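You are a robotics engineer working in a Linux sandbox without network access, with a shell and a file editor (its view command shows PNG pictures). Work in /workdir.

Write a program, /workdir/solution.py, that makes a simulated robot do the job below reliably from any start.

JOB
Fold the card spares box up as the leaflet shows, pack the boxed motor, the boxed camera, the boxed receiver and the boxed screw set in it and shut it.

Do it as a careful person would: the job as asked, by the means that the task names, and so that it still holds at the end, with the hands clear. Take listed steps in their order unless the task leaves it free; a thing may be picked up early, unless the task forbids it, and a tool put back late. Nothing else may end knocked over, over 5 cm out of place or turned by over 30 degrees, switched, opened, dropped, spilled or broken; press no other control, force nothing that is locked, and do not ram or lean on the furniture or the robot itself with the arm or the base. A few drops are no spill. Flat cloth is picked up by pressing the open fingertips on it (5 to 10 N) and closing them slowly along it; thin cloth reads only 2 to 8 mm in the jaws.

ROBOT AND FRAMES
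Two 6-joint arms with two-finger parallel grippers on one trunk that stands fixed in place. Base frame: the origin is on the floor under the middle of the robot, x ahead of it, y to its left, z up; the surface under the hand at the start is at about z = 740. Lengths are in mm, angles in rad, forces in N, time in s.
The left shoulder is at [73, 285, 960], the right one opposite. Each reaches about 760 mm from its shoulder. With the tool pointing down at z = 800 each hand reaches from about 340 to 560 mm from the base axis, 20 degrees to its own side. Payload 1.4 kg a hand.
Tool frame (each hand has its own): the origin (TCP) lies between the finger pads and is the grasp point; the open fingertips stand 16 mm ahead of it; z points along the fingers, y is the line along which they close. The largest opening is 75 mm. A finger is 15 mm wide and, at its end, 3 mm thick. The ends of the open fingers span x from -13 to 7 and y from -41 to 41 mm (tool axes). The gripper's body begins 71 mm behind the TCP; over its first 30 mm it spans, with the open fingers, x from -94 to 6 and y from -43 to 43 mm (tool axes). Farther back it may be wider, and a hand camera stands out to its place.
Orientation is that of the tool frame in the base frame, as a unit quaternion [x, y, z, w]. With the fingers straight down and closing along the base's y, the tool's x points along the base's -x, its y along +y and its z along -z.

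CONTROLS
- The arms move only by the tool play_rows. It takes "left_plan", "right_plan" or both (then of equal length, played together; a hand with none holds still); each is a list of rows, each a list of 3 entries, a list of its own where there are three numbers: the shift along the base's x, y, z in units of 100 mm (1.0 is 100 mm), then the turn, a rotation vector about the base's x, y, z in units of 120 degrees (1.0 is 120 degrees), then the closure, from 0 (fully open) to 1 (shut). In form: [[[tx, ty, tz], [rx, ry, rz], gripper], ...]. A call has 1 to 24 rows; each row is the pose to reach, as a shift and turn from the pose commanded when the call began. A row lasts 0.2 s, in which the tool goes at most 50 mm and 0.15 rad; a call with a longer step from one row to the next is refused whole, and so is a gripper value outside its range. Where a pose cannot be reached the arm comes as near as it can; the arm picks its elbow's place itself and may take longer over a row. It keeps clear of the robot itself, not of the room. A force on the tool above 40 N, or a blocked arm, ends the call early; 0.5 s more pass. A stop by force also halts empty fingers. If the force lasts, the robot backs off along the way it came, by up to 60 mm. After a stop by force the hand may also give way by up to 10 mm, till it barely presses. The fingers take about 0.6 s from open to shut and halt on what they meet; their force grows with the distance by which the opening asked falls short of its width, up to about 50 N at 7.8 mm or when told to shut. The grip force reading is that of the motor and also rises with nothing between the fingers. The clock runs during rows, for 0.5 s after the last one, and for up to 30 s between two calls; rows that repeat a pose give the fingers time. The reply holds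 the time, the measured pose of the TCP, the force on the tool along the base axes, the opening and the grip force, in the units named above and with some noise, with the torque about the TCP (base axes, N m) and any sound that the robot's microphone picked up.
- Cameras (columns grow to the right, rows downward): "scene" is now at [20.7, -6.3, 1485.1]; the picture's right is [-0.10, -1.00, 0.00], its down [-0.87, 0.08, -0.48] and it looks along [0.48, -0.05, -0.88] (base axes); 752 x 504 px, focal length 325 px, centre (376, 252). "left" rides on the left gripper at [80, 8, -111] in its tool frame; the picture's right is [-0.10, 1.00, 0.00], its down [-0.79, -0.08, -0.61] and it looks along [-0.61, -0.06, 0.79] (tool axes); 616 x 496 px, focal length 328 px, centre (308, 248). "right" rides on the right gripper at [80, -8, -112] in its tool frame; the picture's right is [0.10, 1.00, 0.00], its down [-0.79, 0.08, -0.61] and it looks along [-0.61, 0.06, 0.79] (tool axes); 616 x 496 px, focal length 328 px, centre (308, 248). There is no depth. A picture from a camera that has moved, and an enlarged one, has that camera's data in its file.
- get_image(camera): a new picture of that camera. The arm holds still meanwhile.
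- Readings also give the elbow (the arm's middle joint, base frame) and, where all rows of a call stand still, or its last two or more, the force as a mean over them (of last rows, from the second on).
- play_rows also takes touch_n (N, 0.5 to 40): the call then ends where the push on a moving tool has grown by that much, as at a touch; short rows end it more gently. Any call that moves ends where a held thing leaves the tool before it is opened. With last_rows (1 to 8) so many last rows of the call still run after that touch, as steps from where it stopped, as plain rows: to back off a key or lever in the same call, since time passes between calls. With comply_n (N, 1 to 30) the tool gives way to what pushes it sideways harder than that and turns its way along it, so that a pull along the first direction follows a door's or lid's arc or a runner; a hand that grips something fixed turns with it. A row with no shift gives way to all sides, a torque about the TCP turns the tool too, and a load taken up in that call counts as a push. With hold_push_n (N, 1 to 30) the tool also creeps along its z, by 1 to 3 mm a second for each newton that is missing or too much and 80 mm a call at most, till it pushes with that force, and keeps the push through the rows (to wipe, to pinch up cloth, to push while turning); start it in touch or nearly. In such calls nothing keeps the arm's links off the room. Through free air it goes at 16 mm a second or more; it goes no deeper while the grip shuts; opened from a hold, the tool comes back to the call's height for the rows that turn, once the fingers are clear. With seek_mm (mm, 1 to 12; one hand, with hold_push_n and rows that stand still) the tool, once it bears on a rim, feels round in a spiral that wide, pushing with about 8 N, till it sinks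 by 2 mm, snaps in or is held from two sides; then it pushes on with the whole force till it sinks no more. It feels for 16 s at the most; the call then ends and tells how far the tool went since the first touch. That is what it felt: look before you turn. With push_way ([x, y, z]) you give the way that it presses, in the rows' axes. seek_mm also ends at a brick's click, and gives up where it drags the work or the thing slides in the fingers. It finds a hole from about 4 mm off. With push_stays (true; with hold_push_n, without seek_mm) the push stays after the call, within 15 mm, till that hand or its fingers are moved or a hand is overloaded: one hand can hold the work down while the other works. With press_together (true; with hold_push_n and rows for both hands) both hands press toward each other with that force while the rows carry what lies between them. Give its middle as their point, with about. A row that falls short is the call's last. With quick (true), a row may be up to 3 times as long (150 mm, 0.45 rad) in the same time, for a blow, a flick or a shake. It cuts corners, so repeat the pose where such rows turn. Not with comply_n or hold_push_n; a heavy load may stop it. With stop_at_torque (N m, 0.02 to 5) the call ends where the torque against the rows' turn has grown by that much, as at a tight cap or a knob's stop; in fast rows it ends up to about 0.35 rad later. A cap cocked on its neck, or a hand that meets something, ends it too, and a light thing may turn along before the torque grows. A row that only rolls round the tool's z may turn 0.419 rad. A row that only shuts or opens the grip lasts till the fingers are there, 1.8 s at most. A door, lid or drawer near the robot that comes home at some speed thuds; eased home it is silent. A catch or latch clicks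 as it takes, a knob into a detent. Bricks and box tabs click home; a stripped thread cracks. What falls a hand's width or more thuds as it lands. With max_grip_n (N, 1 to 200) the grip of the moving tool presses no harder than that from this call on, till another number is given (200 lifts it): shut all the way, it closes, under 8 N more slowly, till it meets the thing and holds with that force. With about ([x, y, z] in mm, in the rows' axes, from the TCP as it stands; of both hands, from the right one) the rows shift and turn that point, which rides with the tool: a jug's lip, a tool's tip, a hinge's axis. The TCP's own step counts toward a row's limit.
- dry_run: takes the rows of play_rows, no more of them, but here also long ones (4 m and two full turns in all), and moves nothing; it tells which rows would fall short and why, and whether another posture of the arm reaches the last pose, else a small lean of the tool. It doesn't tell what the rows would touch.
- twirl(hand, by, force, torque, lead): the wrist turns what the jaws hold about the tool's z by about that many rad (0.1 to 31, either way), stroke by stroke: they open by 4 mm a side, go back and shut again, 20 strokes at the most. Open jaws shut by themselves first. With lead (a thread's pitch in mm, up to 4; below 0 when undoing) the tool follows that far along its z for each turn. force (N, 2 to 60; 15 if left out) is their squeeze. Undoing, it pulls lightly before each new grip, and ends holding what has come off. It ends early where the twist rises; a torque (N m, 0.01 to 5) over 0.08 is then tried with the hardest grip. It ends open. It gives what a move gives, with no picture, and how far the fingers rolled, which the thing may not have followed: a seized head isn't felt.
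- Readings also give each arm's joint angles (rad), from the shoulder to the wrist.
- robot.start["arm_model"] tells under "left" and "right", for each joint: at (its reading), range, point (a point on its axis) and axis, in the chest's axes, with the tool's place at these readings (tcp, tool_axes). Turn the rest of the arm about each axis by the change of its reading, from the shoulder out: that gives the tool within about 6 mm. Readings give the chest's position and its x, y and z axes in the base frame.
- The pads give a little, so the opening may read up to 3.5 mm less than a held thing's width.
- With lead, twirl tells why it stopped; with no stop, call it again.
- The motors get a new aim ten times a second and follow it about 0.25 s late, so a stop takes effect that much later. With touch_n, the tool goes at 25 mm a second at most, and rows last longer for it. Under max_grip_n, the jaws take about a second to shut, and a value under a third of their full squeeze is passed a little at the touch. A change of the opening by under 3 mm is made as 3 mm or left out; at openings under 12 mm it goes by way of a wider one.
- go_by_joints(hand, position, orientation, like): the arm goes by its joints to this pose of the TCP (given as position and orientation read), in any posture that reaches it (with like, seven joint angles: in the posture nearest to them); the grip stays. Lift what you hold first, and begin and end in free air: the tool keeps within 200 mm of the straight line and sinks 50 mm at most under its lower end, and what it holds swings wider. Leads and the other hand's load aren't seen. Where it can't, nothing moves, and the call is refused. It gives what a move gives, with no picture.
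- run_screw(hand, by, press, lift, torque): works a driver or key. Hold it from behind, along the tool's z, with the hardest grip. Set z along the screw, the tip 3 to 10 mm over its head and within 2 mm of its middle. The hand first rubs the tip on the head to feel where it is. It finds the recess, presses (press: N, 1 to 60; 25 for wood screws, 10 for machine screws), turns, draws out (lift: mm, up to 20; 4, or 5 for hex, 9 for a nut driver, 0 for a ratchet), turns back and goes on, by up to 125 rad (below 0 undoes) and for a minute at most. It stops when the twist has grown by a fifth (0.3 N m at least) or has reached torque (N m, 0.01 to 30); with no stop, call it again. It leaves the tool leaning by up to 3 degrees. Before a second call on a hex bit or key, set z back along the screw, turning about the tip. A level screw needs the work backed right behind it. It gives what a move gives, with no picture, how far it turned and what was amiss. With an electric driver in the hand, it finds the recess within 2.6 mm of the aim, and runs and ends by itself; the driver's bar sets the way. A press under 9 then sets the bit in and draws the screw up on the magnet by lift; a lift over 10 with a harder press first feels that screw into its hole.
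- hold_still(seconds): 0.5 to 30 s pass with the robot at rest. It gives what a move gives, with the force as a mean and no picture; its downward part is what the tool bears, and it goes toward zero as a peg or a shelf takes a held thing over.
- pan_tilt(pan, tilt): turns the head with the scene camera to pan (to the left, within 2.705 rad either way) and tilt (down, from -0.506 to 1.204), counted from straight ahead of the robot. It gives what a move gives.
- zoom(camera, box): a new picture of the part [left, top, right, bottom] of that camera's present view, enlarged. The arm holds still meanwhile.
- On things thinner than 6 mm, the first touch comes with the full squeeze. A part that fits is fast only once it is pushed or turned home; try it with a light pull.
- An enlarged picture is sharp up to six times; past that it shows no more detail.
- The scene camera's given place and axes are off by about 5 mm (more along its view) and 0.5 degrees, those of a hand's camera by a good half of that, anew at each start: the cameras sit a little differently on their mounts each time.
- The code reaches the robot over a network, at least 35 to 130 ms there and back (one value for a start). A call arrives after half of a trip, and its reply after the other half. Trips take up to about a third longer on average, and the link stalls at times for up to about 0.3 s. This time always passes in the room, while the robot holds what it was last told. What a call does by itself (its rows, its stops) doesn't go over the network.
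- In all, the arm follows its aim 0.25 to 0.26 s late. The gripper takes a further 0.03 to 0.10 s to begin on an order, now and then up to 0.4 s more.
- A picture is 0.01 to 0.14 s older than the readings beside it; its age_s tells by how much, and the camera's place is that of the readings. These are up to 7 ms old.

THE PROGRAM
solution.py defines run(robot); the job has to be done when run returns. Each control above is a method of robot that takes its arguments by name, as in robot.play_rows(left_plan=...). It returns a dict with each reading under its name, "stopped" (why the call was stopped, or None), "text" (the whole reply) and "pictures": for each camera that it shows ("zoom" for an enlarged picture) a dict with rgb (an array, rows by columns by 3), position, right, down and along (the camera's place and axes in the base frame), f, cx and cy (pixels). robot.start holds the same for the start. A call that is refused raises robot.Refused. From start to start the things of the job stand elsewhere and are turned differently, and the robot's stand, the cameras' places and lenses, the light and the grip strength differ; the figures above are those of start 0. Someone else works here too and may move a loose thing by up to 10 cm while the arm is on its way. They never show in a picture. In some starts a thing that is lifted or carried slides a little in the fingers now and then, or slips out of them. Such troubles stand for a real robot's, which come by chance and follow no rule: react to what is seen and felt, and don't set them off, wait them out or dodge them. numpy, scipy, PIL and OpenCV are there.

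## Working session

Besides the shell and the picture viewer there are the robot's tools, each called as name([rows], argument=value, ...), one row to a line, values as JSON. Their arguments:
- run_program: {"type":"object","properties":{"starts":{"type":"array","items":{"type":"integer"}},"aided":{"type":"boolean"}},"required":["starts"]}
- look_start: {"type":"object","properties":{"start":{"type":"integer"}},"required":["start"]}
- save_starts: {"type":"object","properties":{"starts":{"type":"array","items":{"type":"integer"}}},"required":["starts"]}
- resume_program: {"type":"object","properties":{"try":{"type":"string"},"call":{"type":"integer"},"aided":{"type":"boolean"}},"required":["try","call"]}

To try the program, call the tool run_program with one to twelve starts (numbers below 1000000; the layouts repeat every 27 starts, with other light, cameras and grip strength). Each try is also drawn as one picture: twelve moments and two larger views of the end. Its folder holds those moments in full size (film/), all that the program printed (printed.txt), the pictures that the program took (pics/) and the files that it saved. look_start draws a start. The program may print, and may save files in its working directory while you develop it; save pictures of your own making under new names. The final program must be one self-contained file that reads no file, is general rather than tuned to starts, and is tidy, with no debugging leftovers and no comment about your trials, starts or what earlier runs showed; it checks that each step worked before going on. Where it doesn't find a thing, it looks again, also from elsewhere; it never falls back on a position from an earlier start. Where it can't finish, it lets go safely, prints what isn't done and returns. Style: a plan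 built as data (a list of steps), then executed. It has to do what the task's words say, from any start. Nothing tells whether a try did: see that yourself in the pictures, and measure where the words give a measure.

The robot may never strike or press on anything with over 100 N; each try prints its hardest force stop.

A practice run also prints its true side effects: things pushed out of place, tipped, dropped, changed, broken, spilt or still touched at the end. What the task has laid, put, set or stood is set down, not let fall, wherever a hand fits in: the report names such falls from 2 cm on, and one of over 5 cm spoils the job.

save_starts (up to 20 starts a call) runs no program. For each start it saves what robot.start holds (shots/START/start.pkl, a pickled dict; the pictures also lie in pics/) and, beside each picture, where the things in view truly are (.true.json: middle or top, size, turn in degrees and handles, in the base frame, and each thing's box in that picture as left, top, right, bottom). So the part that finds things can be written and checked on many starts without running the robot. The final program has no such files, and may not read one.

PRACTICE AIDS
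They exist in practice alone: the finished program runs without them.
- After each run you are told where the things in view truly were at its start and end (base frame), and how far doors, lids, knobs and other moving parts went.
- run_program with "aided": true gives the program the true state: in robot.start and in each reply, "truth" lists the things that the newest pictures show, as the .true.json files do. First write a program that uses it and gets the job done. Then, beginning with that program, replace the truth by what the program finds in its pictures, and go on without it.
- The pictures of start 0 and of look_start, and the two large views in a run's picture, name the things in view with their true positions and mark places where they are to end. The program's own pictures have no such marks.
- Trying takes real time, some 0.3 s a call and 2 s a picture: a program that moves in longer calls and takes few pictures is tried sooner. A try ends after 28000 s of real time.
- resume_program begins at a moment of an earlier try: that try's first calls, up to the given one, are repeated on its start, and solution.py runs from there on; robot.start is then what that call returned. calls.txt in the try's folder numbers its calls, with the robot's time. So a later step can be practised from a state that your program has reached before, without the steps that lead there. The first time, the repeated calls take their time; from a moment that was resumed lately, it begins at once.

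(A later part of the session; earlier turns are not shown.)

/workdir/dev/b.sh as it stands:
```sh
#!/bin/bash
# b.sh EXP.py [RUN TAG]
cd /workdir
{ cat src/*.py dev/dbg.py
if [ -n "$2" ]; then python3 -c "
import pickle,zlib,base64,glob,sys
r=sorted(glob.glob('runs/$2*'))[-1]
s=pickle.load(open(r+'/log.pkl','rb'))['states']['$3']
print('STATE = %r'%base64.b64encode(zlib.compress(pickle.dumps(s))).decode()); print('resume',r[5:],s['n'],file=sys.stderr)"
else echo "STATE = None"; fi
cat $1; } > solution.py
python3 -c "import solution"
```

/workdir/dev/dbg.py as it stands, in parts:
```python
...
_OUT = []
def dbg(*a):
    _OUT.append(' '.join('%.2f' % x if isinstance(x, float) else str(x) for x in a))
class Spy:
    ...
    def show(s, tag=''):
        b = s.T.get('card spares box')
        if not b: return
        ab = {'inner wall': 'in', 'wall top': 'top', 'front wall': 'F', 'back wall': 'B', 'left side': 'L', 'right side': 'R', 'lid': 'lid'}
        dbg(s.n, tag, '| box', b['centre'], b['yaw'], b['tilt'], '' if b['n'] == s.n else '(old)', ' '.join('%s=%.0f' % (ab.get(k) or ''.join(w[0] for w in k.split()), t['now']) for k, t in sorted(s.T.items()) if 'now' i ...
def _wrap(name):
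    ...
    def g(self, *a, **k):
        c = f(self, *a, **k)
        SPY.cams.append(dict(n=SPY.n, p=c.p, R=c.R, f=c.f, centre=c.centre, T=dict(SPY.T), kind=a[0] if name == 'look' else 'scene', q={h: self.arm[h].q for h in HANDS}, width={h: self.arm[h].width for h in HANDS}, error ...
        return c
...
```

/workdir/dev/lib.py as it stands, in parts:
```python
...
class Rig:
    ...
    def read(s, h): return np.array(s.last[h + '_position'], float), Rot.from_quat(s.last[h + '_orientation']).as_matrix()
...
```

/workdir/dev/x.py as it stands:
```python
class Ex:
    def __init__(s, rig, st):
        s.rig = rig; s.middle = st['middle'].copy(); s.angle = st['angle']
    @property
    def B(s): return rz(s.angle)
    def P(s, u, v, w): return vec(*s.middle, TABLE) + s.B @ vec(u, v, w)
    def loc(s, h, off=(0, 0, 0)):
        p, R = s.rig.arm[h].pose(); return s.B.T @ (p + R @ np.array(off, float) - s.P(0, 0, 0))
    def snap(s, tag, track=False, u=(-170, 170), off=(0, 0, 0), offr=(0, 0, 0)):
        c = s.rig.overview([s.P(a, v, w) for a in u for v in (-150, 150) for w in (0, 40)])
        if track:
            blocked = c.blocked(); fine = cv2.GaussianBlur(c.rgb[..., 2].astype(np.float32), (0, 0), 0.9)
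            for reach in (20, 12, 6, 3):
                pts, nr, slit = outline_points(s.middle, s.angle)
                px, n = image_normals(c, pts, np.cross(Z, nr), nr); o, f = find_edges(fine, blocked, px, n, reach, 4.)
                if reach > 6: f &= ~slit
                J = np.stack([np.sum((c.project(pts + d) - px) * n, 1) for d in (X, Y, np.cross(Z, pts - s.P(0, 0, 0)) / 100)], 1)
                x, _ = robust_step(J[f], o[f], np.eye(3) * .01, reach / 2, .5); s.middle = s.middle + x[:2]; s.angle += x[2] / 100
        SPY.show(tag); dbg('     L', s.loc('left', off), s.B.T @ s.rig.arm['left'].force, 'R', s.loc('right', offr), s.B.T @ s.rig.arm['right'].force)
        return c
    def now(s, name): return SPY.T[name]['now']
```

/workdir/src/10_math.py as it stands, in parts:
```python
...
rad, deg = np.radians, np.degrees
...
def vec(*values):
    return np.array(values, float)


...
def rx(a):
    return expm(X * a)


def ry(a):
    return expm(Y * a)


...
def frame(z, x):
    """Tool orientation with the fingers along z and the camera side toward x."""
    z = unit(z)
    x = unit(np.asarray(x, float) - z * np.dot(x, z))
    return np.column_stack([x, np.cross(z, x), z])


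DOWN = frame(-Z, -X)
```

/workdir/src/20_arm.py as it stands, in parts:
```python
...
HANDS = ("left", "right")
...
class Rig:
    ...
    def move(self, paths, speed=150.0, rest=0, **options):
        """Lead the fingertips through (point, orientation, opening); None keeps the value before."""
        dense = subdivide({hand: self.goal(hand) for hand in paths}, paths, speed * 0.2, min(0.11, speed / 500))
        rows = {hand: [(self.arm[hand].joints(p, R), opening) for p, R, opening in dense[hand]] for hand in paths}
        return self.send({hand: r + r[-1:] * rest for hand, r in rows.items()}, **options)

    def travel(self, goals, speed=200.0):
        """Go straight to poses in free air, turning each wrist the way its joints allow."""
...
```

View /workdir/pics/m.png

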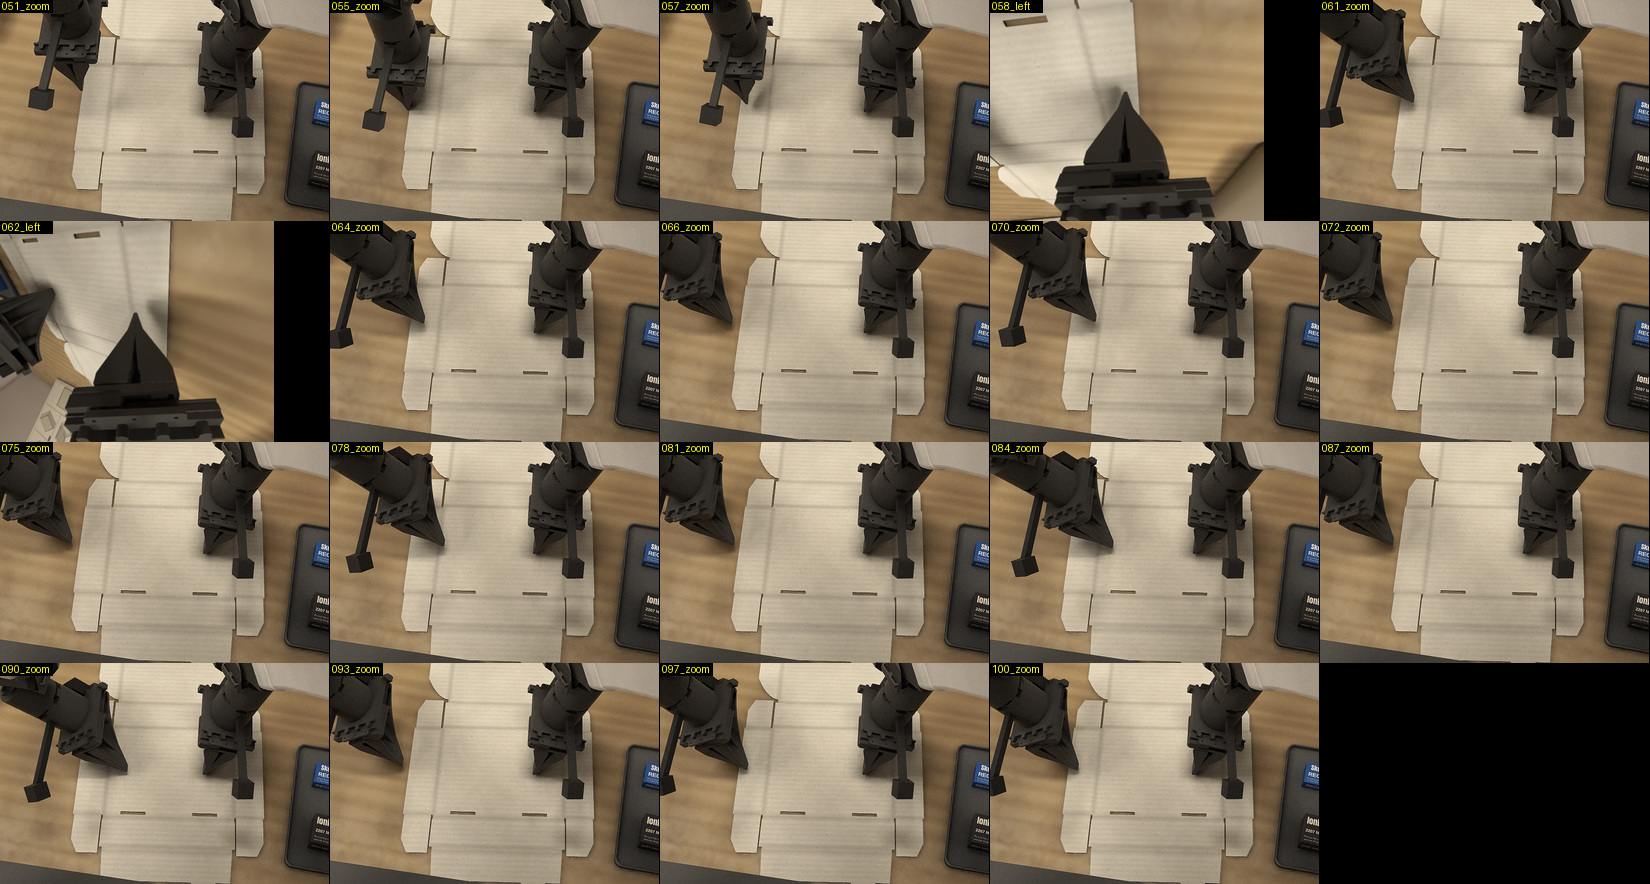

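```bash
cd /workdir; cat > dev/e4.py <<'EOF'
def experiment(rig, st):
    e = Ex(rig, st); P = e.P
    Rr = e.B @ frame(vec(0, .3, -1), -X)
    rig.travel({'right': (P(0, -50, 30), Rr, 0.), 'left': (P(0, 130, 60), e.B @ DOWN, 0.)})
    rig.move({'right': [(P(0, -50, -30), Rr, 0.)]}, 40); e.snap('held', True)
    def F(v, w, tilt=0, o=60):
        R = e.B @ rx(-rad(tilt)) @ DOWN
        return (P(0, v, w) - R @ vec(0, o / 2 if o else -3, 0), R, o)
    def arc(a, r, tilt=0, o=60): return F(96.5 + r * np.cos(rad(a)), r * np.sin(rad(a)) - 1, tilt, o)
    good = None
    for tilt, o in ((0, 0), (10, 0), (25, 0), (8, 60), (20, 60), (40, 60)):
        off = vec(0, o / 2 if o else -3, 0)
        rig.travel({'left': F(148, 25, tilt, o)})
        rig.move({'left': [F(148, 0, tilt, o), F(120, 0, tilt, o)]}, 25); e.snap('push %d %d' % (tilt, o), off=off)
        rig.move({'left': [F(120, 14, tilt, o)]}, 15); e.snap('lift', off=off)
        if e.now('left side') > 4: good = tilt, o
        rig.move({'left': [F(150, 16, tilt, o), F(150, 25, tilt, o)]}, 60); e.snap('back', True, off=off)
    tilt, o = good; off = vec(0, o / 2 if o else -3, 0)
    rig.travel({'left': F(148, 25, tilt, o)})
    rig.move({'left': [F(148, 0, tilt, o), F(120, 0, tilt, o)]}, 25)
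    rig.move({'left': [F(120, 14, tilt, o), F(115, 22, tilt, o)]}, 15); e.snap('up', off=off)
    rig.move({'left': [arc(60, 30, 30, o)]}, 25); e.snap('60', off=off)
    o = 75 if o else 0; off = vec(0, o / 2 if o else -3, 0)
    for a in (90, 115, 135, 150):
        rig.move({'left': [arc(b, 35, 30 + max(0, b - 100) / 4, o) for b in np.linspace(60, a, 6)]}, 40); e.snap('at %d' % a, off=off)
        rig.move({'left': [arc(b, 35, 30, o) for b in np.linspace(a, 50, 6)] + [F(150, 20, 30, o)]}, 40); e.snap('released')
        if a == 90: rig.robot.hold_still(seconds=20); e.snap('20 s')
        rig.move({'left': [F(150, 8, 30, o), arc(30, 35, 30, o)]}, 40)
    rig.robot.hold_still(seconds=30); e.snap('30 s')
EOF
cat dev/x.py dev/e4.py > /tmp/e.py; dev/b.sh /tmp/e.py 006 cal
```

```text
resume 006_start1 37
```

resume_program(try="006_start1", call=37, aided=true)

```text
start 1: the program ran to its end; ended at 216 s after 75 calls; force stops 0; side effects: spares box is still touched; picture: runs/010_start1/film.png
truly, at the start (base frame, mm): card spares box middle [364.0, 94.0, 741.0], turned -83.0 degrees; boxed motor middle [292.0, -143.0, 759.0], turned -96.0 degrees; card spares box inside top [366.0, 94.0, 743.0], turned -83.0 degrees; boxed camera middle [289.0, -233.0, 758.0], turned -88.0 degrees; boxed receiver middle [384.0, -148.0, 754.0], turned -96.0 degrees; boxed screw set middle [381.0, -238.0, 755.0], turned -88.0 degrees; card spares box right front ear middle [277.0, -36.0, 741.0], turned to -0.0 degrees (shut 90.0, open 0.0); card spares box front wall middle [266.0, 82.0, 741.0], turned to -0.0 degrees (shut 90.0, open 0.0); card spares box wall top middle [240.0, 79.0, 741.0], turned to -0.0 degrees (shut 90.0, open 0.0); card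 spares box inner wall middle [215.0, 76.0, 741.0], turned to 0.0 degrees (shut 90.0, open 0.0); card spares box right side middle [378.0, -24.0, 741.0], turned to 0.0 degrees (shut 90.0, open 0.0); card spares box left front ear middle [249.0, 200.0, 741.0], turned to -0.0 degrees (shut 90.0, open 0.0); order tray middle [337.0, -191.0, 745.0], turned -92.0 degrees; card spares box left side middle [350.0, 212.0, 741.0], turned to 0.0 degrees (shut 90.0, open 0.0); card spares box right back ear middle [476.0, -12.0, 741.0], turned to 0.0 degrees (shut 90.0, open 0.0); card spares box back wall middle [463.0, 106.0, 741.0], turned to -0.0 degrees (shut 90.0, open 0.0)
truly, at the end (base frame, mm): card spares box middle [364.0, 99.0, 741.0], turned -82.0 degrees; boxed motor middle [292.0, -143.0, 759.0], turned -96.0 degrees; card spares box inside top [365.0, 99.0, 743.0], turned -82.0 degrees; boxed camera middle [289.0, -233.0, 758.0], turned -88.0 degrees; boxed receiver middle [384.0, -148.0, 754.0], turned -96.0 degrees; card spares box left side middle [348.0, 217.0, 742.0], turned to 0.4 degrees (shut 90.0, open 0.0); card spares box right side middle [380.0, -19.0, 742.0], turned to 0.0 degrees (shut 90.0, open 0.0); card spares box left back ear middle [446.0, 230.0, 742.0], turned to 0.0 degrees (shut 90.0, open 0.0); card spares box back wall middle [462.0, 112.0, 741.0], turned to 0.0 degrees (shut 90.0, open 0.0); card spares box front wall middle [265.0, 86.0, 742.0], turned to 0.0 degrees (shut 90.0, open 0.0); card spares box right back ear middle [477.0, -5.0, 742.0], turned to 0.0 degrees (shut 90.0, open 0.0); card spares box right front ear middle [279.0, -32.0, 742.0], turned to -0.0 degrees (shut 90.0, open 0.0); card spares box left front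 ear middle [247.0, 203.0, 742.0], turned to 0.0 degrees (shut 90.0, open 0.0); card spares box wall top middle [240.0, 82.0, 742.0], turned to -0.0 degrees (shut 90.0, open 0.0); card spares box inner wall middle [215.0, 79.0, 742.0], turned to -0.0 degrees (shut 90.0, open 0.0); card spares box left lid wing middle [543.0, 234.0, 742.0], turned to -0.0 degrees (shut 90.0, open 0.0)
truly, parts that move: card spares box right front ear turns from 90 (shut) to 0 (open) degrees: -0 at the start, -0 to -0 on the way, -0 at the end; card spares box front wall turns from 90 (shut) to 0 (open) degrees: -0 at the start, -0 to -0 on the way, 0 at the end; card spares box wall top turns from 90 (shut) to 0 (open) degrees: -0 at the start, -0 to -0 on the way, -0 at the end; card spares box inner wall turns from 90 (shut) to 0 (open) degrees: 0 at the start, 0 to 0 on the way, -0 at the end; card spares box right side turns from 90 (shut) to 0 (open) degrees: 0 at the start, 0 to 0 on the way, 0 at the end; card spares box left front ear turns from 90 (shut) to 0 (open) degrees: -0 at the start, -0 to -0 on the way, 0 at the end; card spares box left side turns from 90 (shut) to 0 (open) degrees: 0 at the start, 0 to 9.1 on the way, 0.4 at the end; card spares box right back ear turns from 90 (shut) to 0 (open) degrees: 0 at the start, 0 to 0 on the way, 0 at the end
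```

```bash
cd /workdir; dev/o | cut -c1-90 | paste - - | sed 's/ *\t */ /; s/ R \[.*//'
```

```text
== 010_start1 40 held | box [364.0, 94.0, 741.0] -83.00 0  
     L [  1.8 127.5  60.5] [-3.8  1.2  0.3]
     L [ -2.  139.6   0.6] [-2.3  7.5  1.4]
     L [ -2.3 139.2   7.6] [ 0.2  4.6 -4.6]
     L [  2.2 151.3  24. ] [ 0.5 -0.3 -1.7]
     L [  0.1 139.5   0.9] [-3.   6.3  3.9]
     L [  1.4 124.4  13.1] [-0.7  0.8 -1.7]
     L [  1.9 150.2  24.1] [ 0.  -0.7 -2.2]
     L [ -0.5 145.3   2.6] [-0.3 11.3 11.9]
     L [  0.4 124.6  11.2] [ 0.   0.2 -1.4]
     L [  2.3 150.4  24.9] [-0.1 -1.3 -1.7]
     L [ -1.4 140.    0.7] [-2.6  5.8  1.9]
     L [ -1.4 139.8   7.8] [ 0.8  4.8 -3.4]
     L [  3.3 151.6  24.3] [-1.  -0.3 -1.6]
     L [  0.  140.1   1.3] [-1.6  6.3  5.9]
     L [ -0.  135.7   9.7] [-0.4  1.4 -1.7]
     L [  2.  150.5  25.6] [ 0.  -0.5 -1. ]
     L [  0.2 140.3   2.6] [2.2 9.9 5.9]
     L [  0.1 127.3  10.2] [-0.3 -0.4 -1.6]
     L [  3.6 150.7  25.2] [-0.2 -0.7 -2.5]
     L [  2.7 120.7  21.7] [-1.3  0.7 -0.9]
     L [  0.6 114.1  24.9] [ 1.4 -0.1  0.9]
     L [ 0.6 96.  33.3] [-0.7  0.3 -2.8]
     L [ -0.6 117.5  38.5] [ 0.4 -1.6  1.3]
     L [ -0.6 117.5  38.5] [ 0.4 -1.6  1.3]
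     L [-1.  83.5 30. ] [0.5 0.1 1.4]
     L [ -1.6 115.9  39. ] [ 0.8 -0.6  1.4]
     L [-5.  76.1 21.7] [-0.2  0.1  0.5]
     L [ -0.6 117.8  38.8] [ 1.4 -0.9  1.3]
     L [-2.  68.3 16.2] [-0.  -0.9  2. ]
     L [ -0.7 117.4  38.4] [ 0.6 -1.   1.2]
     L [ 2.  94.1 35. ] [ 0.   1.8 -2. ]
```

```bash
cd /workdir; dev/o | sed -n 2,39p | paste - - | sed 's/ *\t */ /; s/| box//; s/-8[23].00 0//' | cut -c1-150
```

```text
40 held  [364.0, 94.0, 741.0]  L [  1.8 127.5  60.5] [-3.8  1.2  0.3] R [ -1.7 -49.1   2.4] [-4.  -7.4 17.1]
43 push 0 0  [364.0, 94.0, 741.0]  L [ -2.  139.6   0.6] [-2.3  7.5  1.4] R [ -1.6 -48.8   2.4] [-3.4 -7.3 16.5]
45 lift  [364.0, 94.0, 741.0]   L=9 L [ -2.3 139.2   7.6] [ 0.2  4.6 -4.6] R [ -1.6 -48.8   2.4] [-5.4 -7.4 16.5]
47 back  [364.0, 94.0, 741.0]  L [  2.2 151.3  24. ] [ 0.5 -0.3 -1.7] R [ -1.7 -49.    2.4] [-4.5 -8.  15.9]
50 push 10 0  [364.0, 95.0, 741.0]  L [  0.1 139.5   0.9] [-3.   6.3  3.9] R [ -1.6 -48.9   2.3] [-4.7 -7.8 16.6]
52 lift  [364.0, 95.0, 741.0]   L=1 L [  1.4 124.4  13.1] [-0.7  0.8 -1.7] R [ -1.6 -48.8   2.3] [-3.7 -7.1 17. ]
54 back  [364.0, 95.0, 741.0]   L=1 L [  1.9 150.2  24.1] [ 0.  -0.7 -2.2] R [ -1.5 -48.9   2.3] [-4.1 -6.5 16.1]
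57 push 25 0  [364.0, 95.0, 741.0]   L=1 L [ -0.5 145.3   2.6] [-0.3 11.3 11.9] R [ -1.4 -48.7   2.4] [-2.5 -6.7 16. ]
59 lift  [364.0, 95.0, 741.0]   L=1 L [  0.4 124.6  11.2] [ 0.   0.2 -1.4] R [ -1.3 -48.6   2.3] [-3.5 -8.6 16.3]
61 back  [364.0, 95.0, 741.0]   L=1 L [  2.3 150.4  24.9] [-0.1 -1.3 -1.7] R [ -1.4 -48.9   2.3] [-2.1 -5.1 16.6]
64 push 8 60  [364.0, 95.0, 741.0]   L=1 L [ -1.4 140.    0.7] [-2.6  5.8  1.9] R [ -1.4 -48.8   2.3] [-3.8 -7.2 16.8]
66 lift  [364.0, 95.0, 741.0]   L=6 L [ -1.4 139.8   7.8] [ 0.8  4.8 -3.4] R [ -1.5 -48.8   2.4] [-3.7 -7.2 16.9]
68 back  [364.0, 95.0, 741.0]  L [  3.3 151.6  24.3] [-1.  -0.3 -1.6] R [ -1.5 -48.9   2.5] [-4.6 -5.9 16.2]
71 push 20 60  [364.0, 96.0, 741.0]  L [  0.  140.1   1.3] [-1.6  6.3  5.9] R [ -1.4 -48.8   2.5] [-1.7 -6.1 16.2]
73 lift  [364.0, 96.0, 741.0]  L [ -0.  135.7   9.7] [-0.4  1.4 -1.7] R [ -1.4 -48.7   2.5] [-1.8 -4.9 14.8]
75 back  [364.0, 96.0, 741.0]  L [  2.  150.5  25.6] [ 0.  -0.5 -1. ] R [ -1.5 -48.9   2.5] [-2.8 -6.5 15.4]
78 push 40 60  [364.0, 96.0, 741.0]  L [  0.2 140.3   2.6] [2.2 9.9 5.9] R [ -1.4 -48.9   2.4] [-2.1 -5.3 16.1]
80 lift  [364.0, 96.0, 741.0]  L [  0.1 127.3  10.2] [-0.3 -0.4 -1.6] R [ -1.5 -48.7   2.5] [-2.3 -5.7 14.3]
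82 back  [364.0, 96.0, 741.0]  L [  3.6 150.7  25.2] [-0.2 -0.7 -2.5] R [ -1.5 -48.8   2.5] [-0.5 -4.6 15.2]
```

```bash
cd /workdir
python3 - <<'EOF'
s=open('dev/dbg.py').read()
s=s.replace("error={h: self.arm[h].error for h in HANDS}))","error={h: self.arm[h].error for h in HANDS}, goal={h: self.arm[h].goal for h in HANDS}, force={h: self.arm[h].force for h in HANDS}))")
open('dev/dbg.py','w').write(s)
s=open('dev/x.py').read()
s=s.replace("SPY.show(tag); dbg('     L', s.loc('left', off), s.B.T @ s.rig.arm['left'].force, 'R', s.loc('right', offr), s.B.T @ s.rig.arm['right'].force)","SPY.show(tag); _OUT[-1] += ' '.join(' %s %s %s' % (h[0].upper(), s.loc(h, o), s.B.T @ s.rig.arm[h].force) for h, o in (('left', off), ('right', offr)) if h in s.hands)")
s=s.replace("s.rig = rig;","s.rig = rig; s.hands = HANDS;")
open('dev/x.py','w').write(s)
s=open('dev/dbg.py').read()
s=s.replace("b['centre'], b['yaw'], b['tilt'],","'%d,%d,%d %d %d' % (*b['centre'], b['yaw'], b['tilt']),")
open('dev/dbg.py','w').write(s)
EOF
cat > dev/e4.py <<'EOF'
def experiment(rig, st):
    e = Ex(rig, st); P = e.P; e.hands = ['left']
    Rr = e.B @ frame(vec(0, .3, -1), -X)
    rig.travel({'right': (P(0, -50, 30), Rr, 0.), 'left': (P(0, 130, 60), e.B @ DOWN, 0.)})
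    rig.move({'right': [(P(0, -50, -30), Rr, 0.)]}, 40); e.snap('held', True)
    def F(v, w, tilt=0, o=60):
        R = e.B @ rx(-rad(tilt)) @ DOWN
        return (P(0, v, w) - R @ vec(0, o / 2 if o else -3, 0), R, o)
    def arc(a, r, tilt=0, o=60): return F(96.5 + r * np.cos(rad(a)), r * np.sin(rad(a)) - 1, tilt, o)
    for tilt, o, v in ((-5, 60, 115), (-5, 0, 112), (0, 0, 100), (-15, 60, 100)):
        off = vec(0, o / 2 if o else -3, 0)
        rig.travel({'left': F(148, 25, tilt, o)})
        rig.move({'left': [F(148, 0, tilt, o), F(v, 0, tilt, o)]}, 25); e.snap('push %d %d' % (tilt, o), off=off)
        for dv, w in ((0, 15), (0, 25), (0, 33), (0, 38)):
            rig.move({'left': [F(v - dv, w, tilt, o)]}, 30); e.snap('lift', off=off)
        if e.now('left side') > 30: break
        rig.move({'left': [F(150, 36, tilt, o), F(150, 25, tilt, o)]}, 60); e.snap('back', True, off=off)
    else: return
    rig.move({'left': [arc(70, 30, 20, o)]}, 25); e.snap('70', off=off)
    o = 75 if o else 0; off = vec(0, o / 2 if o else -3, 0)
    for a in (90, 115, 135, 150):
        rig.move({'left': [arc(b, 35, 30 + max(0, b - 100) / 4, o) for b in np.linspace(70, a, 6)]}, 40); e.snap('at %d' % a, off=off)
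        rig.move({'left': [arc(b, 35, 30, o) for b in np.linspace(a, 50, 6)] + [F(140, 15, 30, o)]}, 40); e.snap('released')
        if a == 90: rig.robot.hold_still(seconds=20); e.snap('20 s')
        rig.move({'left': [arc(40, 35, 30, o)]}, 40)
    rig.robot.hold_still(seconds=30); e.snap('30 s')
EOF
cat dev/x.py dev/e4.py > /tmp/e.py; dev/b.sh /tmp/e.py 006 cal
```

```text
resume 006_start1 37
```

resume_program(try="006_start1", call=37, aided=true)

```text
start 1: the program ran to its end; ended at 119 s after 55 calls; force stops 0; side effects: spares box is still touched; picture: runs/011_start1/film.png
truly, at the start (base frame, mm): card spares box middle [364.0, 94.0, 741.0], turned -83.0 degrees; boxed motor middle [292.0, -143.0, 759.0], turned -96.0 degrees; card spares box inside top [366.0, 94.0, 743.0], turned -83.0 degrees; boxed camera middle [289.0, -233.0, 758.0], turned -88.0 degrees; boxed receiver middle [384.0, -148.0, 754.0], turned -96.0 degrees; boxed screw set middle [381.0, -238.0, 755.0], turned -88.0 degrees; card spares box right front ear middle [277.0, -36.0, 741.0], turned to -0.0 degrees (shut 90.0, open 0.0); card spares box front wall middle [266.0, 82.0, 741.0], turned to -0.0 degrees (shut 90.0, open 0.0); card spares box wall top middle [240.0, 79.0, 741.0], turned to -0.0 degrees (shut 90.0, open 0.0); card spares box inner wall middle [215.0, 76.0, 741.0], turned to 0.0 degrees (shut 90.0, open 0.0); card spares box right side middle [378.0, -24.0, 741.0], turned to 0.0 degrees (shut 90.0, open 0.0); card spares box left front ear middle [249.0, 200.0, 741.0], turned to -0.0 degrees (shut 90.0, open 0.0); order tray middle [337.0, -191.0, 745.0], turned -92.0 degrees; card spares box left side middle [350.0, 212.0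, 741.0], turned to 0.0 degrees (shut 90.0, open 0.0); card spares box right back ear middle [476.0, -12.0, 741.0], turned to 0.0 degrees (shut 90.0, open 0.0); card spares box back wall middle [463.0, 106.0, 741.0], turned to -0.0 degrees (shut 90.0, open 0.0)
truly, at the end (base frame, mm): card spares box middle [364.0, 96.0, 741.0], turned -83.0 degrees; boxed motor middle [292.0, -143.0, 759.0], turned -96.0 degrees; card spares box inside top [366.0, 96.0, 743.0], turned -83.0 degrees; boxed camera middle [289.0, -233.0, 758.0], turned -88.0 degrees; boxed receiver middle [384.0, -148.0, 754.0], turned -96.0 degrees; boxed screw set middle [381.0, -238.0, 755.0], turned -88.0 degrees; card spares box left side middle [349.0, 214.0, 742.0], turned to 0.1 degrees (shut 90.0, open 0.0); card spares box right side middle [379.0, -23.0, 742.0], turned to 0.0 degrees (shut 90.0, open 0.0); card spares box left back ear middle [447.0, 226.0, 742.0], turned to 0.0 degrees (shut 90.0, open 0.0); card spares box left front ear middle [248.0, 201.0, 742.0], turned to 0.0 degrees (shut 90.0, open 0.0); card spares box back wall middle [462.0, 108.0, 741.0], turned to 0.0 degrees (shut 90.0, open 0.0); card spares box front wall middle [265.0, 83.0, 742.0], turned to 0.0 degrees (shut 90.0, open 0.0); card spares box right back ear middle [477.0, -10.0, 742.0], turned to 0.0 degrees (shut 90.0, open 0.0); card spares box right front ear middle [278.0, -35.0, 742.0], turned to 0.0 degrees (shut 90.0, open 0.0); card spares box wall top middle [240.0, 80.0, 742.0], turned to 0.0 degrees (shut 90.0, open 0.0); card spares box inner wall middle [215.0, 77.0, 742.0], turned to -0.0 degrees (shut 90.0, open 0.0)
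truly, parts that move: card spares box right front ear turns from 90 (shut) to 0 (open) degrees: -0 at the start, -0 to -0 on the way, 0 at the end; card spares box front wall turns from 90 (shut) to 0 (open) degrees: -0 at the start, -0 to -0 on the way, 0 at the end; card spares box wall top turns from 90 (shut) to 0 (open) degrees: -0 at the start, -0 to -0 on the way, 0 at the end; card spares box inner wall turns from 90 (shut) to 0 (open) degrees: 0 at the start, 0 to 0 on the way, -0 at the end; card spares box right side turns from 90 (shut) to 0 (open) degrees: 0 at the start, 0 to 0 on the way, 0 at the end; card spares box left front ear turns from 90 (shut) to 0 (open) degrees: -0 at the start, -0 to -0 on the way, 0 at the end; card spares box left side turns from 90 (shut) to 0 (open) degrees: 0 at the start, 0 to 12.2 on the way, 0.1 at the end; card spares box right back ear turns from 90 (shut) to 0 (open) degrees: 0 at the start, 0 to 0 on the way, 0 at the end
```

```bash
cd /workdir; dev/o
```

```text
== 011_start1
40 held | box 364,94,741 -83 0   L [  1.9 127.7  60.5] [-3.9  1.2  0.3]
43 push -5 60 | box 364,94,741 -83 0   L [ -0.9 133.5  13.3] [-1.9  6.4  6.4]
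45 lift | box 364,94,741 -83 0   L [ -1.9 117.2  15.2] [ 0.1  0.8 -2.1]
47 lift | box 364,94,741 -83 0   L [  0.4 115.9  23.4] [-0.5  1.1 -2.1]
49 lift | box 364,94,741 -83 0   L [ -0.  116.1  31.3] [-0.6  0.3 -1. ]
51 lift | box 364,94,741 -83 0   L [ -0.2 116.4  36.7] [ 0.   0.1 -1.9]
53 back | box 364,94,741 -83 0   L [  0.5 152.2  27. ] [-0.5 -0.   0.9]
56 push -5 0 | box 364,95,741 -83 0  L=1 L [ -1.1 139.6   0.8] [-0.8  8.5  0.3]
58 lift | box 364,95,741 -83 0  L=12 L [ -1.1 138.3  10.5] [ 1.3  6.7 -3.9]
60 lift | box 364,95,741 -83 0   L [  1.9 111.5  25.1] [ 0.1  0.4 -2.2]
62 lift | box 364,95,741 -83 0   L [  0.4 111.6  32.7] [-0.4  0.1 -1.7]
64 lift | box 364,95,741 -83 0   L [ -0.2 112.2  36.9] [-0.1  0.5 -1.5]
66 back | box 364,95,741 -83 0   L [ -1.6 152.3  25.1] [-1.3 -0.4  0.9]
69 push 0 0 | box 364,95,741 -83 0   L [ -1.  138.8   0.6] [-0.2 11.8  1.3]
71 lift | box 364,95,741 -83 0  L=12 L [ -0.6 137.5  10. ] [ 1.9  9.4 -4.2]
73 lift | box 364,95,741 -83 0   L [  1.3 100.4  27.7] [ 1.3 -0.7 -1.3]
75 lift | box 364,95,741 -83 0   L [ 0.2 97.7 33. ] [-0.2  0.6 -2. ]
77 lift | box 364,95,741 -83 0   L [ 0.1 97.8 38.1] [ 0.7  1.  -2.4]
79 back | box 364,95,741 -83 0   L [ -1.8 150.1  25.3] [-0.7 -1.   1.3]
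  # 81 left hand out of reach, approached as far as the arm can: row 12 (row 12: the arm would meet the other arm; short by 5.0 mm and 0.0 rad)
82 push -15 60 | box 364,95,741 -83 0   L [  1.8 141.6  23.7] [-0.3  8.3 10.4]
84 lift | box 364,95,741 -83 0   L [ -0.6 128.   22. ] [ 1.3  0.1 -0.3]
86 lift | box 364,95,741 -83 0   L [  0.6 118.1  26.5] [ 1.3  1.3 -1. ]
88 lift | box 364,95,741 -83 0   L [  0.7 118.3  32.6] [-0.1  0.5 -1.7]
90 lift | box 364,95,741 -83 0   L [ -0.3 118.5  37. ] [ 0.8  1.4 -1.3]
92 back | box 364,96,741 -83 0   L [ -0.4 169.4  26.1] [-0.8 -0.9 -0.2]
```

```bash
cd /workdir
cat > dev/e4.py <<'EOF'
def experiment(rig, st):
    e = Ex(rig, st); P = e.P; e.hands = ['left']
    Rr = e.B @ frame(vec(0, .3, -1), -X)
    rig.travel({'right': (P(-30, -50, 30), Rr, 0.), 'left': (P(-100, 120, 60), e.B @ frame(-Z, Y), 0.)})
    rig.move({'right': [(P(-30, -50, -20), Rr, 0.)]}, 40); e.snap('held', True)
    def F(d, w, tilt=0, o=0):
        R = e.B @ ry(-rad(tilt)) @ frame(-Z, Y)
        return (P(-73.3 - d, 118, w) - R @ vec(0, 3, 0), R, o)
    def arc(a, r, tilt=0, o=0): return F(r * np.cos(rad(a)), r * np.sin(rad(a)), tilt, o)
    off = vec(0, 3, 0)
    rig.travel({'left': F(66, 25)})
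    rig.move({'left': [F(66, 0), F(40, 0)]}, 25); e.snap('push', off=off)
    for d, w in ((40, 12), (40, 20), (38, 26), (32, 33), (22, 36)):
        rig.move({'left': [F(d, w)]}, 30); e.snap('lift', off=off)
    if e.now('left front ear') < 30: return
    for a in (60, 75, 90, 115, 135, 150):
        rig.move({'left': [arc(b, 40, 10 + max(0, b - 90) / 4) for b in np.linspace(55, a, 6)]}, 40); e.snap('at %d' % a, off=off)
        rig.move({'left': [arc(b, 40, 10) for b in np.linspace(a, 55, 6)] + [F(68, 15, 10)]}, 40); e.snap('released')
        if a == 90: rig.robot.hold_still(seconds=20); e.snap('20 s')
        rig.move({'left': [F(60, 6, 10)]}, 40)
    rig.robot.hold_still(seconds=30); e.snap('30 s')
EOF
cat dev/x.py dev/e4.py > /tmp/e.py; dev/b.sh /tmp/e.py 006 cal
```

```text
resume 006_start1 37
```

resume_program(try="006_start1", call=37, aided=true)

```text
start 1: the program ran to its end; ended at 84 s after 16 calls; force stops 0; side effects: spares box is still touched; picture: runs/012_start1/film.png
truly, at the start (base frame, mm): card spares box middle [364.0, 94.0, 741.0], turned -83.0 degrees; boxed motor middle [292.0, -143.0, 759.0], turned -96.0 degrees; card spares box inside top [366.0, 94.0, 743.0], turned -83.0 degrees; boxed camera middle [289.0, -233.0, 758.0], turned -88.0 degrees; boxed receiver middle [384.0, -148.0, 754.0], turned -96.0 degrees; boxed screw set middle [381.0, -238.0, 755.0], turned -88.0 degrees; card spares box right front ear middle [277.0, -36.0, 741.0], turned to -0.0 degrees (shut 90.0, open 0.0); card spares box front wall middle [266.0, 82.0, 741.0], turned to -0.0 degrees (shut 90.0, open 0.0); card spares box wall top middle [240.0, 79.0, 741.0], turned to -0.0 degrees (shut 90.0, open 0.0); card spares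 box inner wall middle [215.0, 76.0, 741.0], turned to 0.0 degrees (shut 90.0, open 0.0); card spares box right side middle [378.0, -24.0, 741.0], turned to 0.0 degrees (shut 90.0, open 0.0); card spares box left front ear middle [249.0, 200.0, 741.0], turned to -0.0 degrees (shut 90.0, open 0.0); order tray middle [337.0, -191.0, 745.0], turned -92.0 degrees; card spares box left side middle [350.0, 212.0, 741.0], turned to 0.0 degrees (shut 90.0, open 0.0); card spares box right back ear middle [476.0, -12.0, 741.0], turned to 0.0 degrees (shut 90.0, open 0.0); card spares box back wall middle [463.0, 106.0, 741.0], turned to -0.0 degrees (shut 90.0, open 0.0)
truly, at the end (base frame, mm): card spares box middle [365.0, 95.0, 741.0], turned -84.0 degrees; boxed motor middle [292.0, -143.0, 759.0], turned -96.0 degrees; card spares box inside top [367.0, 95.0, 743.0], turned -84.0 degrees; boxed camera middle [289.0, -233.0, 758.0], turned -88.0 degrees; boxed receiver middle [384.0, -148.0, 754.0], turned -96.0 degrees; boxed screw set middle [381.0, -238.0, 755.0], turned -88.0 degrees; card spares box left front ear middle [251.0, 202.0, 742.0], turned to -0.0 degrees (shut 90.0, open 0.0); card spares box right side middle [378.0, -23.0, 742.0], turned to 0.0 degrees (shut 90.0, open 0.0); card spares box front wall middle [267.0, 84.0, 742.0], turned to 0.0 degrees (shut 90.0, open 0.0); card spares box right front ear middle [277.0, -35.0, 742.0], turned to 0.0 degrees (shut 90.0, open 0.0); card spares box wall top middle [241.0, 81.0, 742.0], turned to -0.0 degrees (shut 90.0, open 0.0); card spares box left side middle [352.0, 213.0, 742.0], turned to 0.0 degrees (shut 90.0, open 0.0); card spares box inner wall middle [216.0, 78.0, 742.0], turned to -0.0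 degrees (shut 90.0, open 0.0); card spares box back wall middle [464.0, 106.0, 741.0], turned to 0.0 degrees (shut 90.0, open 0.0); card spares box right back ear middle [476.0, -12.0, 742.0], turned to 0.0 degrees (shut 90.0, open 0.0); card spares box left back ear middle [450.0, 224.0, 742.0], turned to 0.0 degrees (shut 90.0, open 0.0)
truly, parts that move: card spares box right front ear turns from 90 (shut) to 0 (open) degrees: -0 at the start, -0 to -0 on the way, 0 at the end; card spares box front wall turns from 90 (shut) to 0 (open) degrees: -0 at the start, -0 to -0 on the way, 0 at the end; card spares box wall top turns from 90 (shut) to 0 (open) degrees: -0 at the start, -0 to -0 on the way, -0 at the end; card spares box inner wall turns from 90 (shut) to 0 (open) degrees: 0 at the start, 0 to 0 on the way, -0 at the end; card spares box right side turns from 90 (shut) to 0 (open) degrees: 0 at the start, 0 to 0 on the way, 0 at the end; card spares box left front ear turns from 90 (shut) to 0 (open) degrees: -0 at the start, -0 to 10.2 on the way, -0 at the end; card spares box left side turns from 90 (shut) to 0 (open) degrees: 0 at the start, 0 to 0 on the way, 0 at the end; card spares box right back ear turns from 90 (shut) to 0 (open) degrees: 0 at the start, 0 to 0 on the way, 0 at the end
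```

```bash
cd /workdir; dev/o
```

```text
== 012_start1
40 held | box 364,94,741 -83 0   L [-101.7  118.5   57.5] [-0.3 -0.4  1.1]
43 push | box 364,94,741 -83 0   L [-132.9  118.5    0.2] [-6.2 -0.4  5. ]
45 lift | box 365,95,741 -84 0  lfe=10 L [-127.9  120.3   10.5] [-2.9  0.8 -2.7]
47 lift | box 365,95,741 -84 0   L [-116.2  113.2   20.4] [-0.1 -0.3 -1.7]
49 lift | box 365,95,741 -84 0   L [-113.5  112.3   25.6] [-0.5 -1.2 -2.7]
51 lift | box 365,95,741 -84 0   L [-106.7  111.6   33.4] [-0.8 -0.1 -1.7]
53 lift | box 365,95,741 -84 0   L [-97.7 112.7  35.2] [-3.1  1.3  0.4]
```

```bash
cd /workdir; ls; wc -l src/* dev/*
```

```text
dev
pics
runs
shots
solution.py
src
start0
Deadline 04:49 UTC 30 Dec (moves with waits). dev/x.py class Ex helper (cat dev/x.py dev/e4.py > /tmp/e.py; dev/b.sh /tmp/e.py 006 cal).
PHYSICS: flap lifted by friction with UPRIGHT finger (tilt 0 or -10), pressed 10mm beyond edge (~4N); tilt>=8deg outward rides over. Tip on card reads w=3.6, on table 0.7. Hold-down cmd w=-12 gives 8N. Wrist is soft (~0.5N/mm). White tub at left: left forearm hits it at 65deg outward tilt.
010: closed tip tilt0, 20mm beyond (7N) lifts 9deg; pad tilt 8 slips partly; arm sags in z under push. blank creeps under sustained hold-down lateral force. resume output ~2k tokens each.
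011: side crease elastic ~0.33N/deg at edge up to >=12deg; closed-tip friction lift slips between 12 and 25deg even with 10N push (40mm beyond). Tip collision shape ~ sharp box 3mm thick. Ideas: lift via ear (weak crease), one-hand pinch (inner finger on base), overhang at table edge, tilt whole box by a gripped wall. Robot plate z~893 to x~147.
    59 src/10_math.py
   241 src/20_arm.py
   160 src/30_vision.py
    94 src/40_calib.py
    53 dev/a1.py
    26 dev/a2.py
    27 dev/a3.py
    16 dev/a4.py
    15 dev/a5.py
    12 dev/b.sh
   174 dev/cal.pkl
    55 dev/dbg.py
    14 dev/e1.py
    33 dev/e2.py
    15 dev/e3.py
    21 dev/e4.py
    20 dev/kin.py
   117 dev/lib.py
    21 dev/m.py
     2 dev/mk.sh
     2 dev/o
    42 dev/util.py
    21 dev/x.py
  1240 total
```

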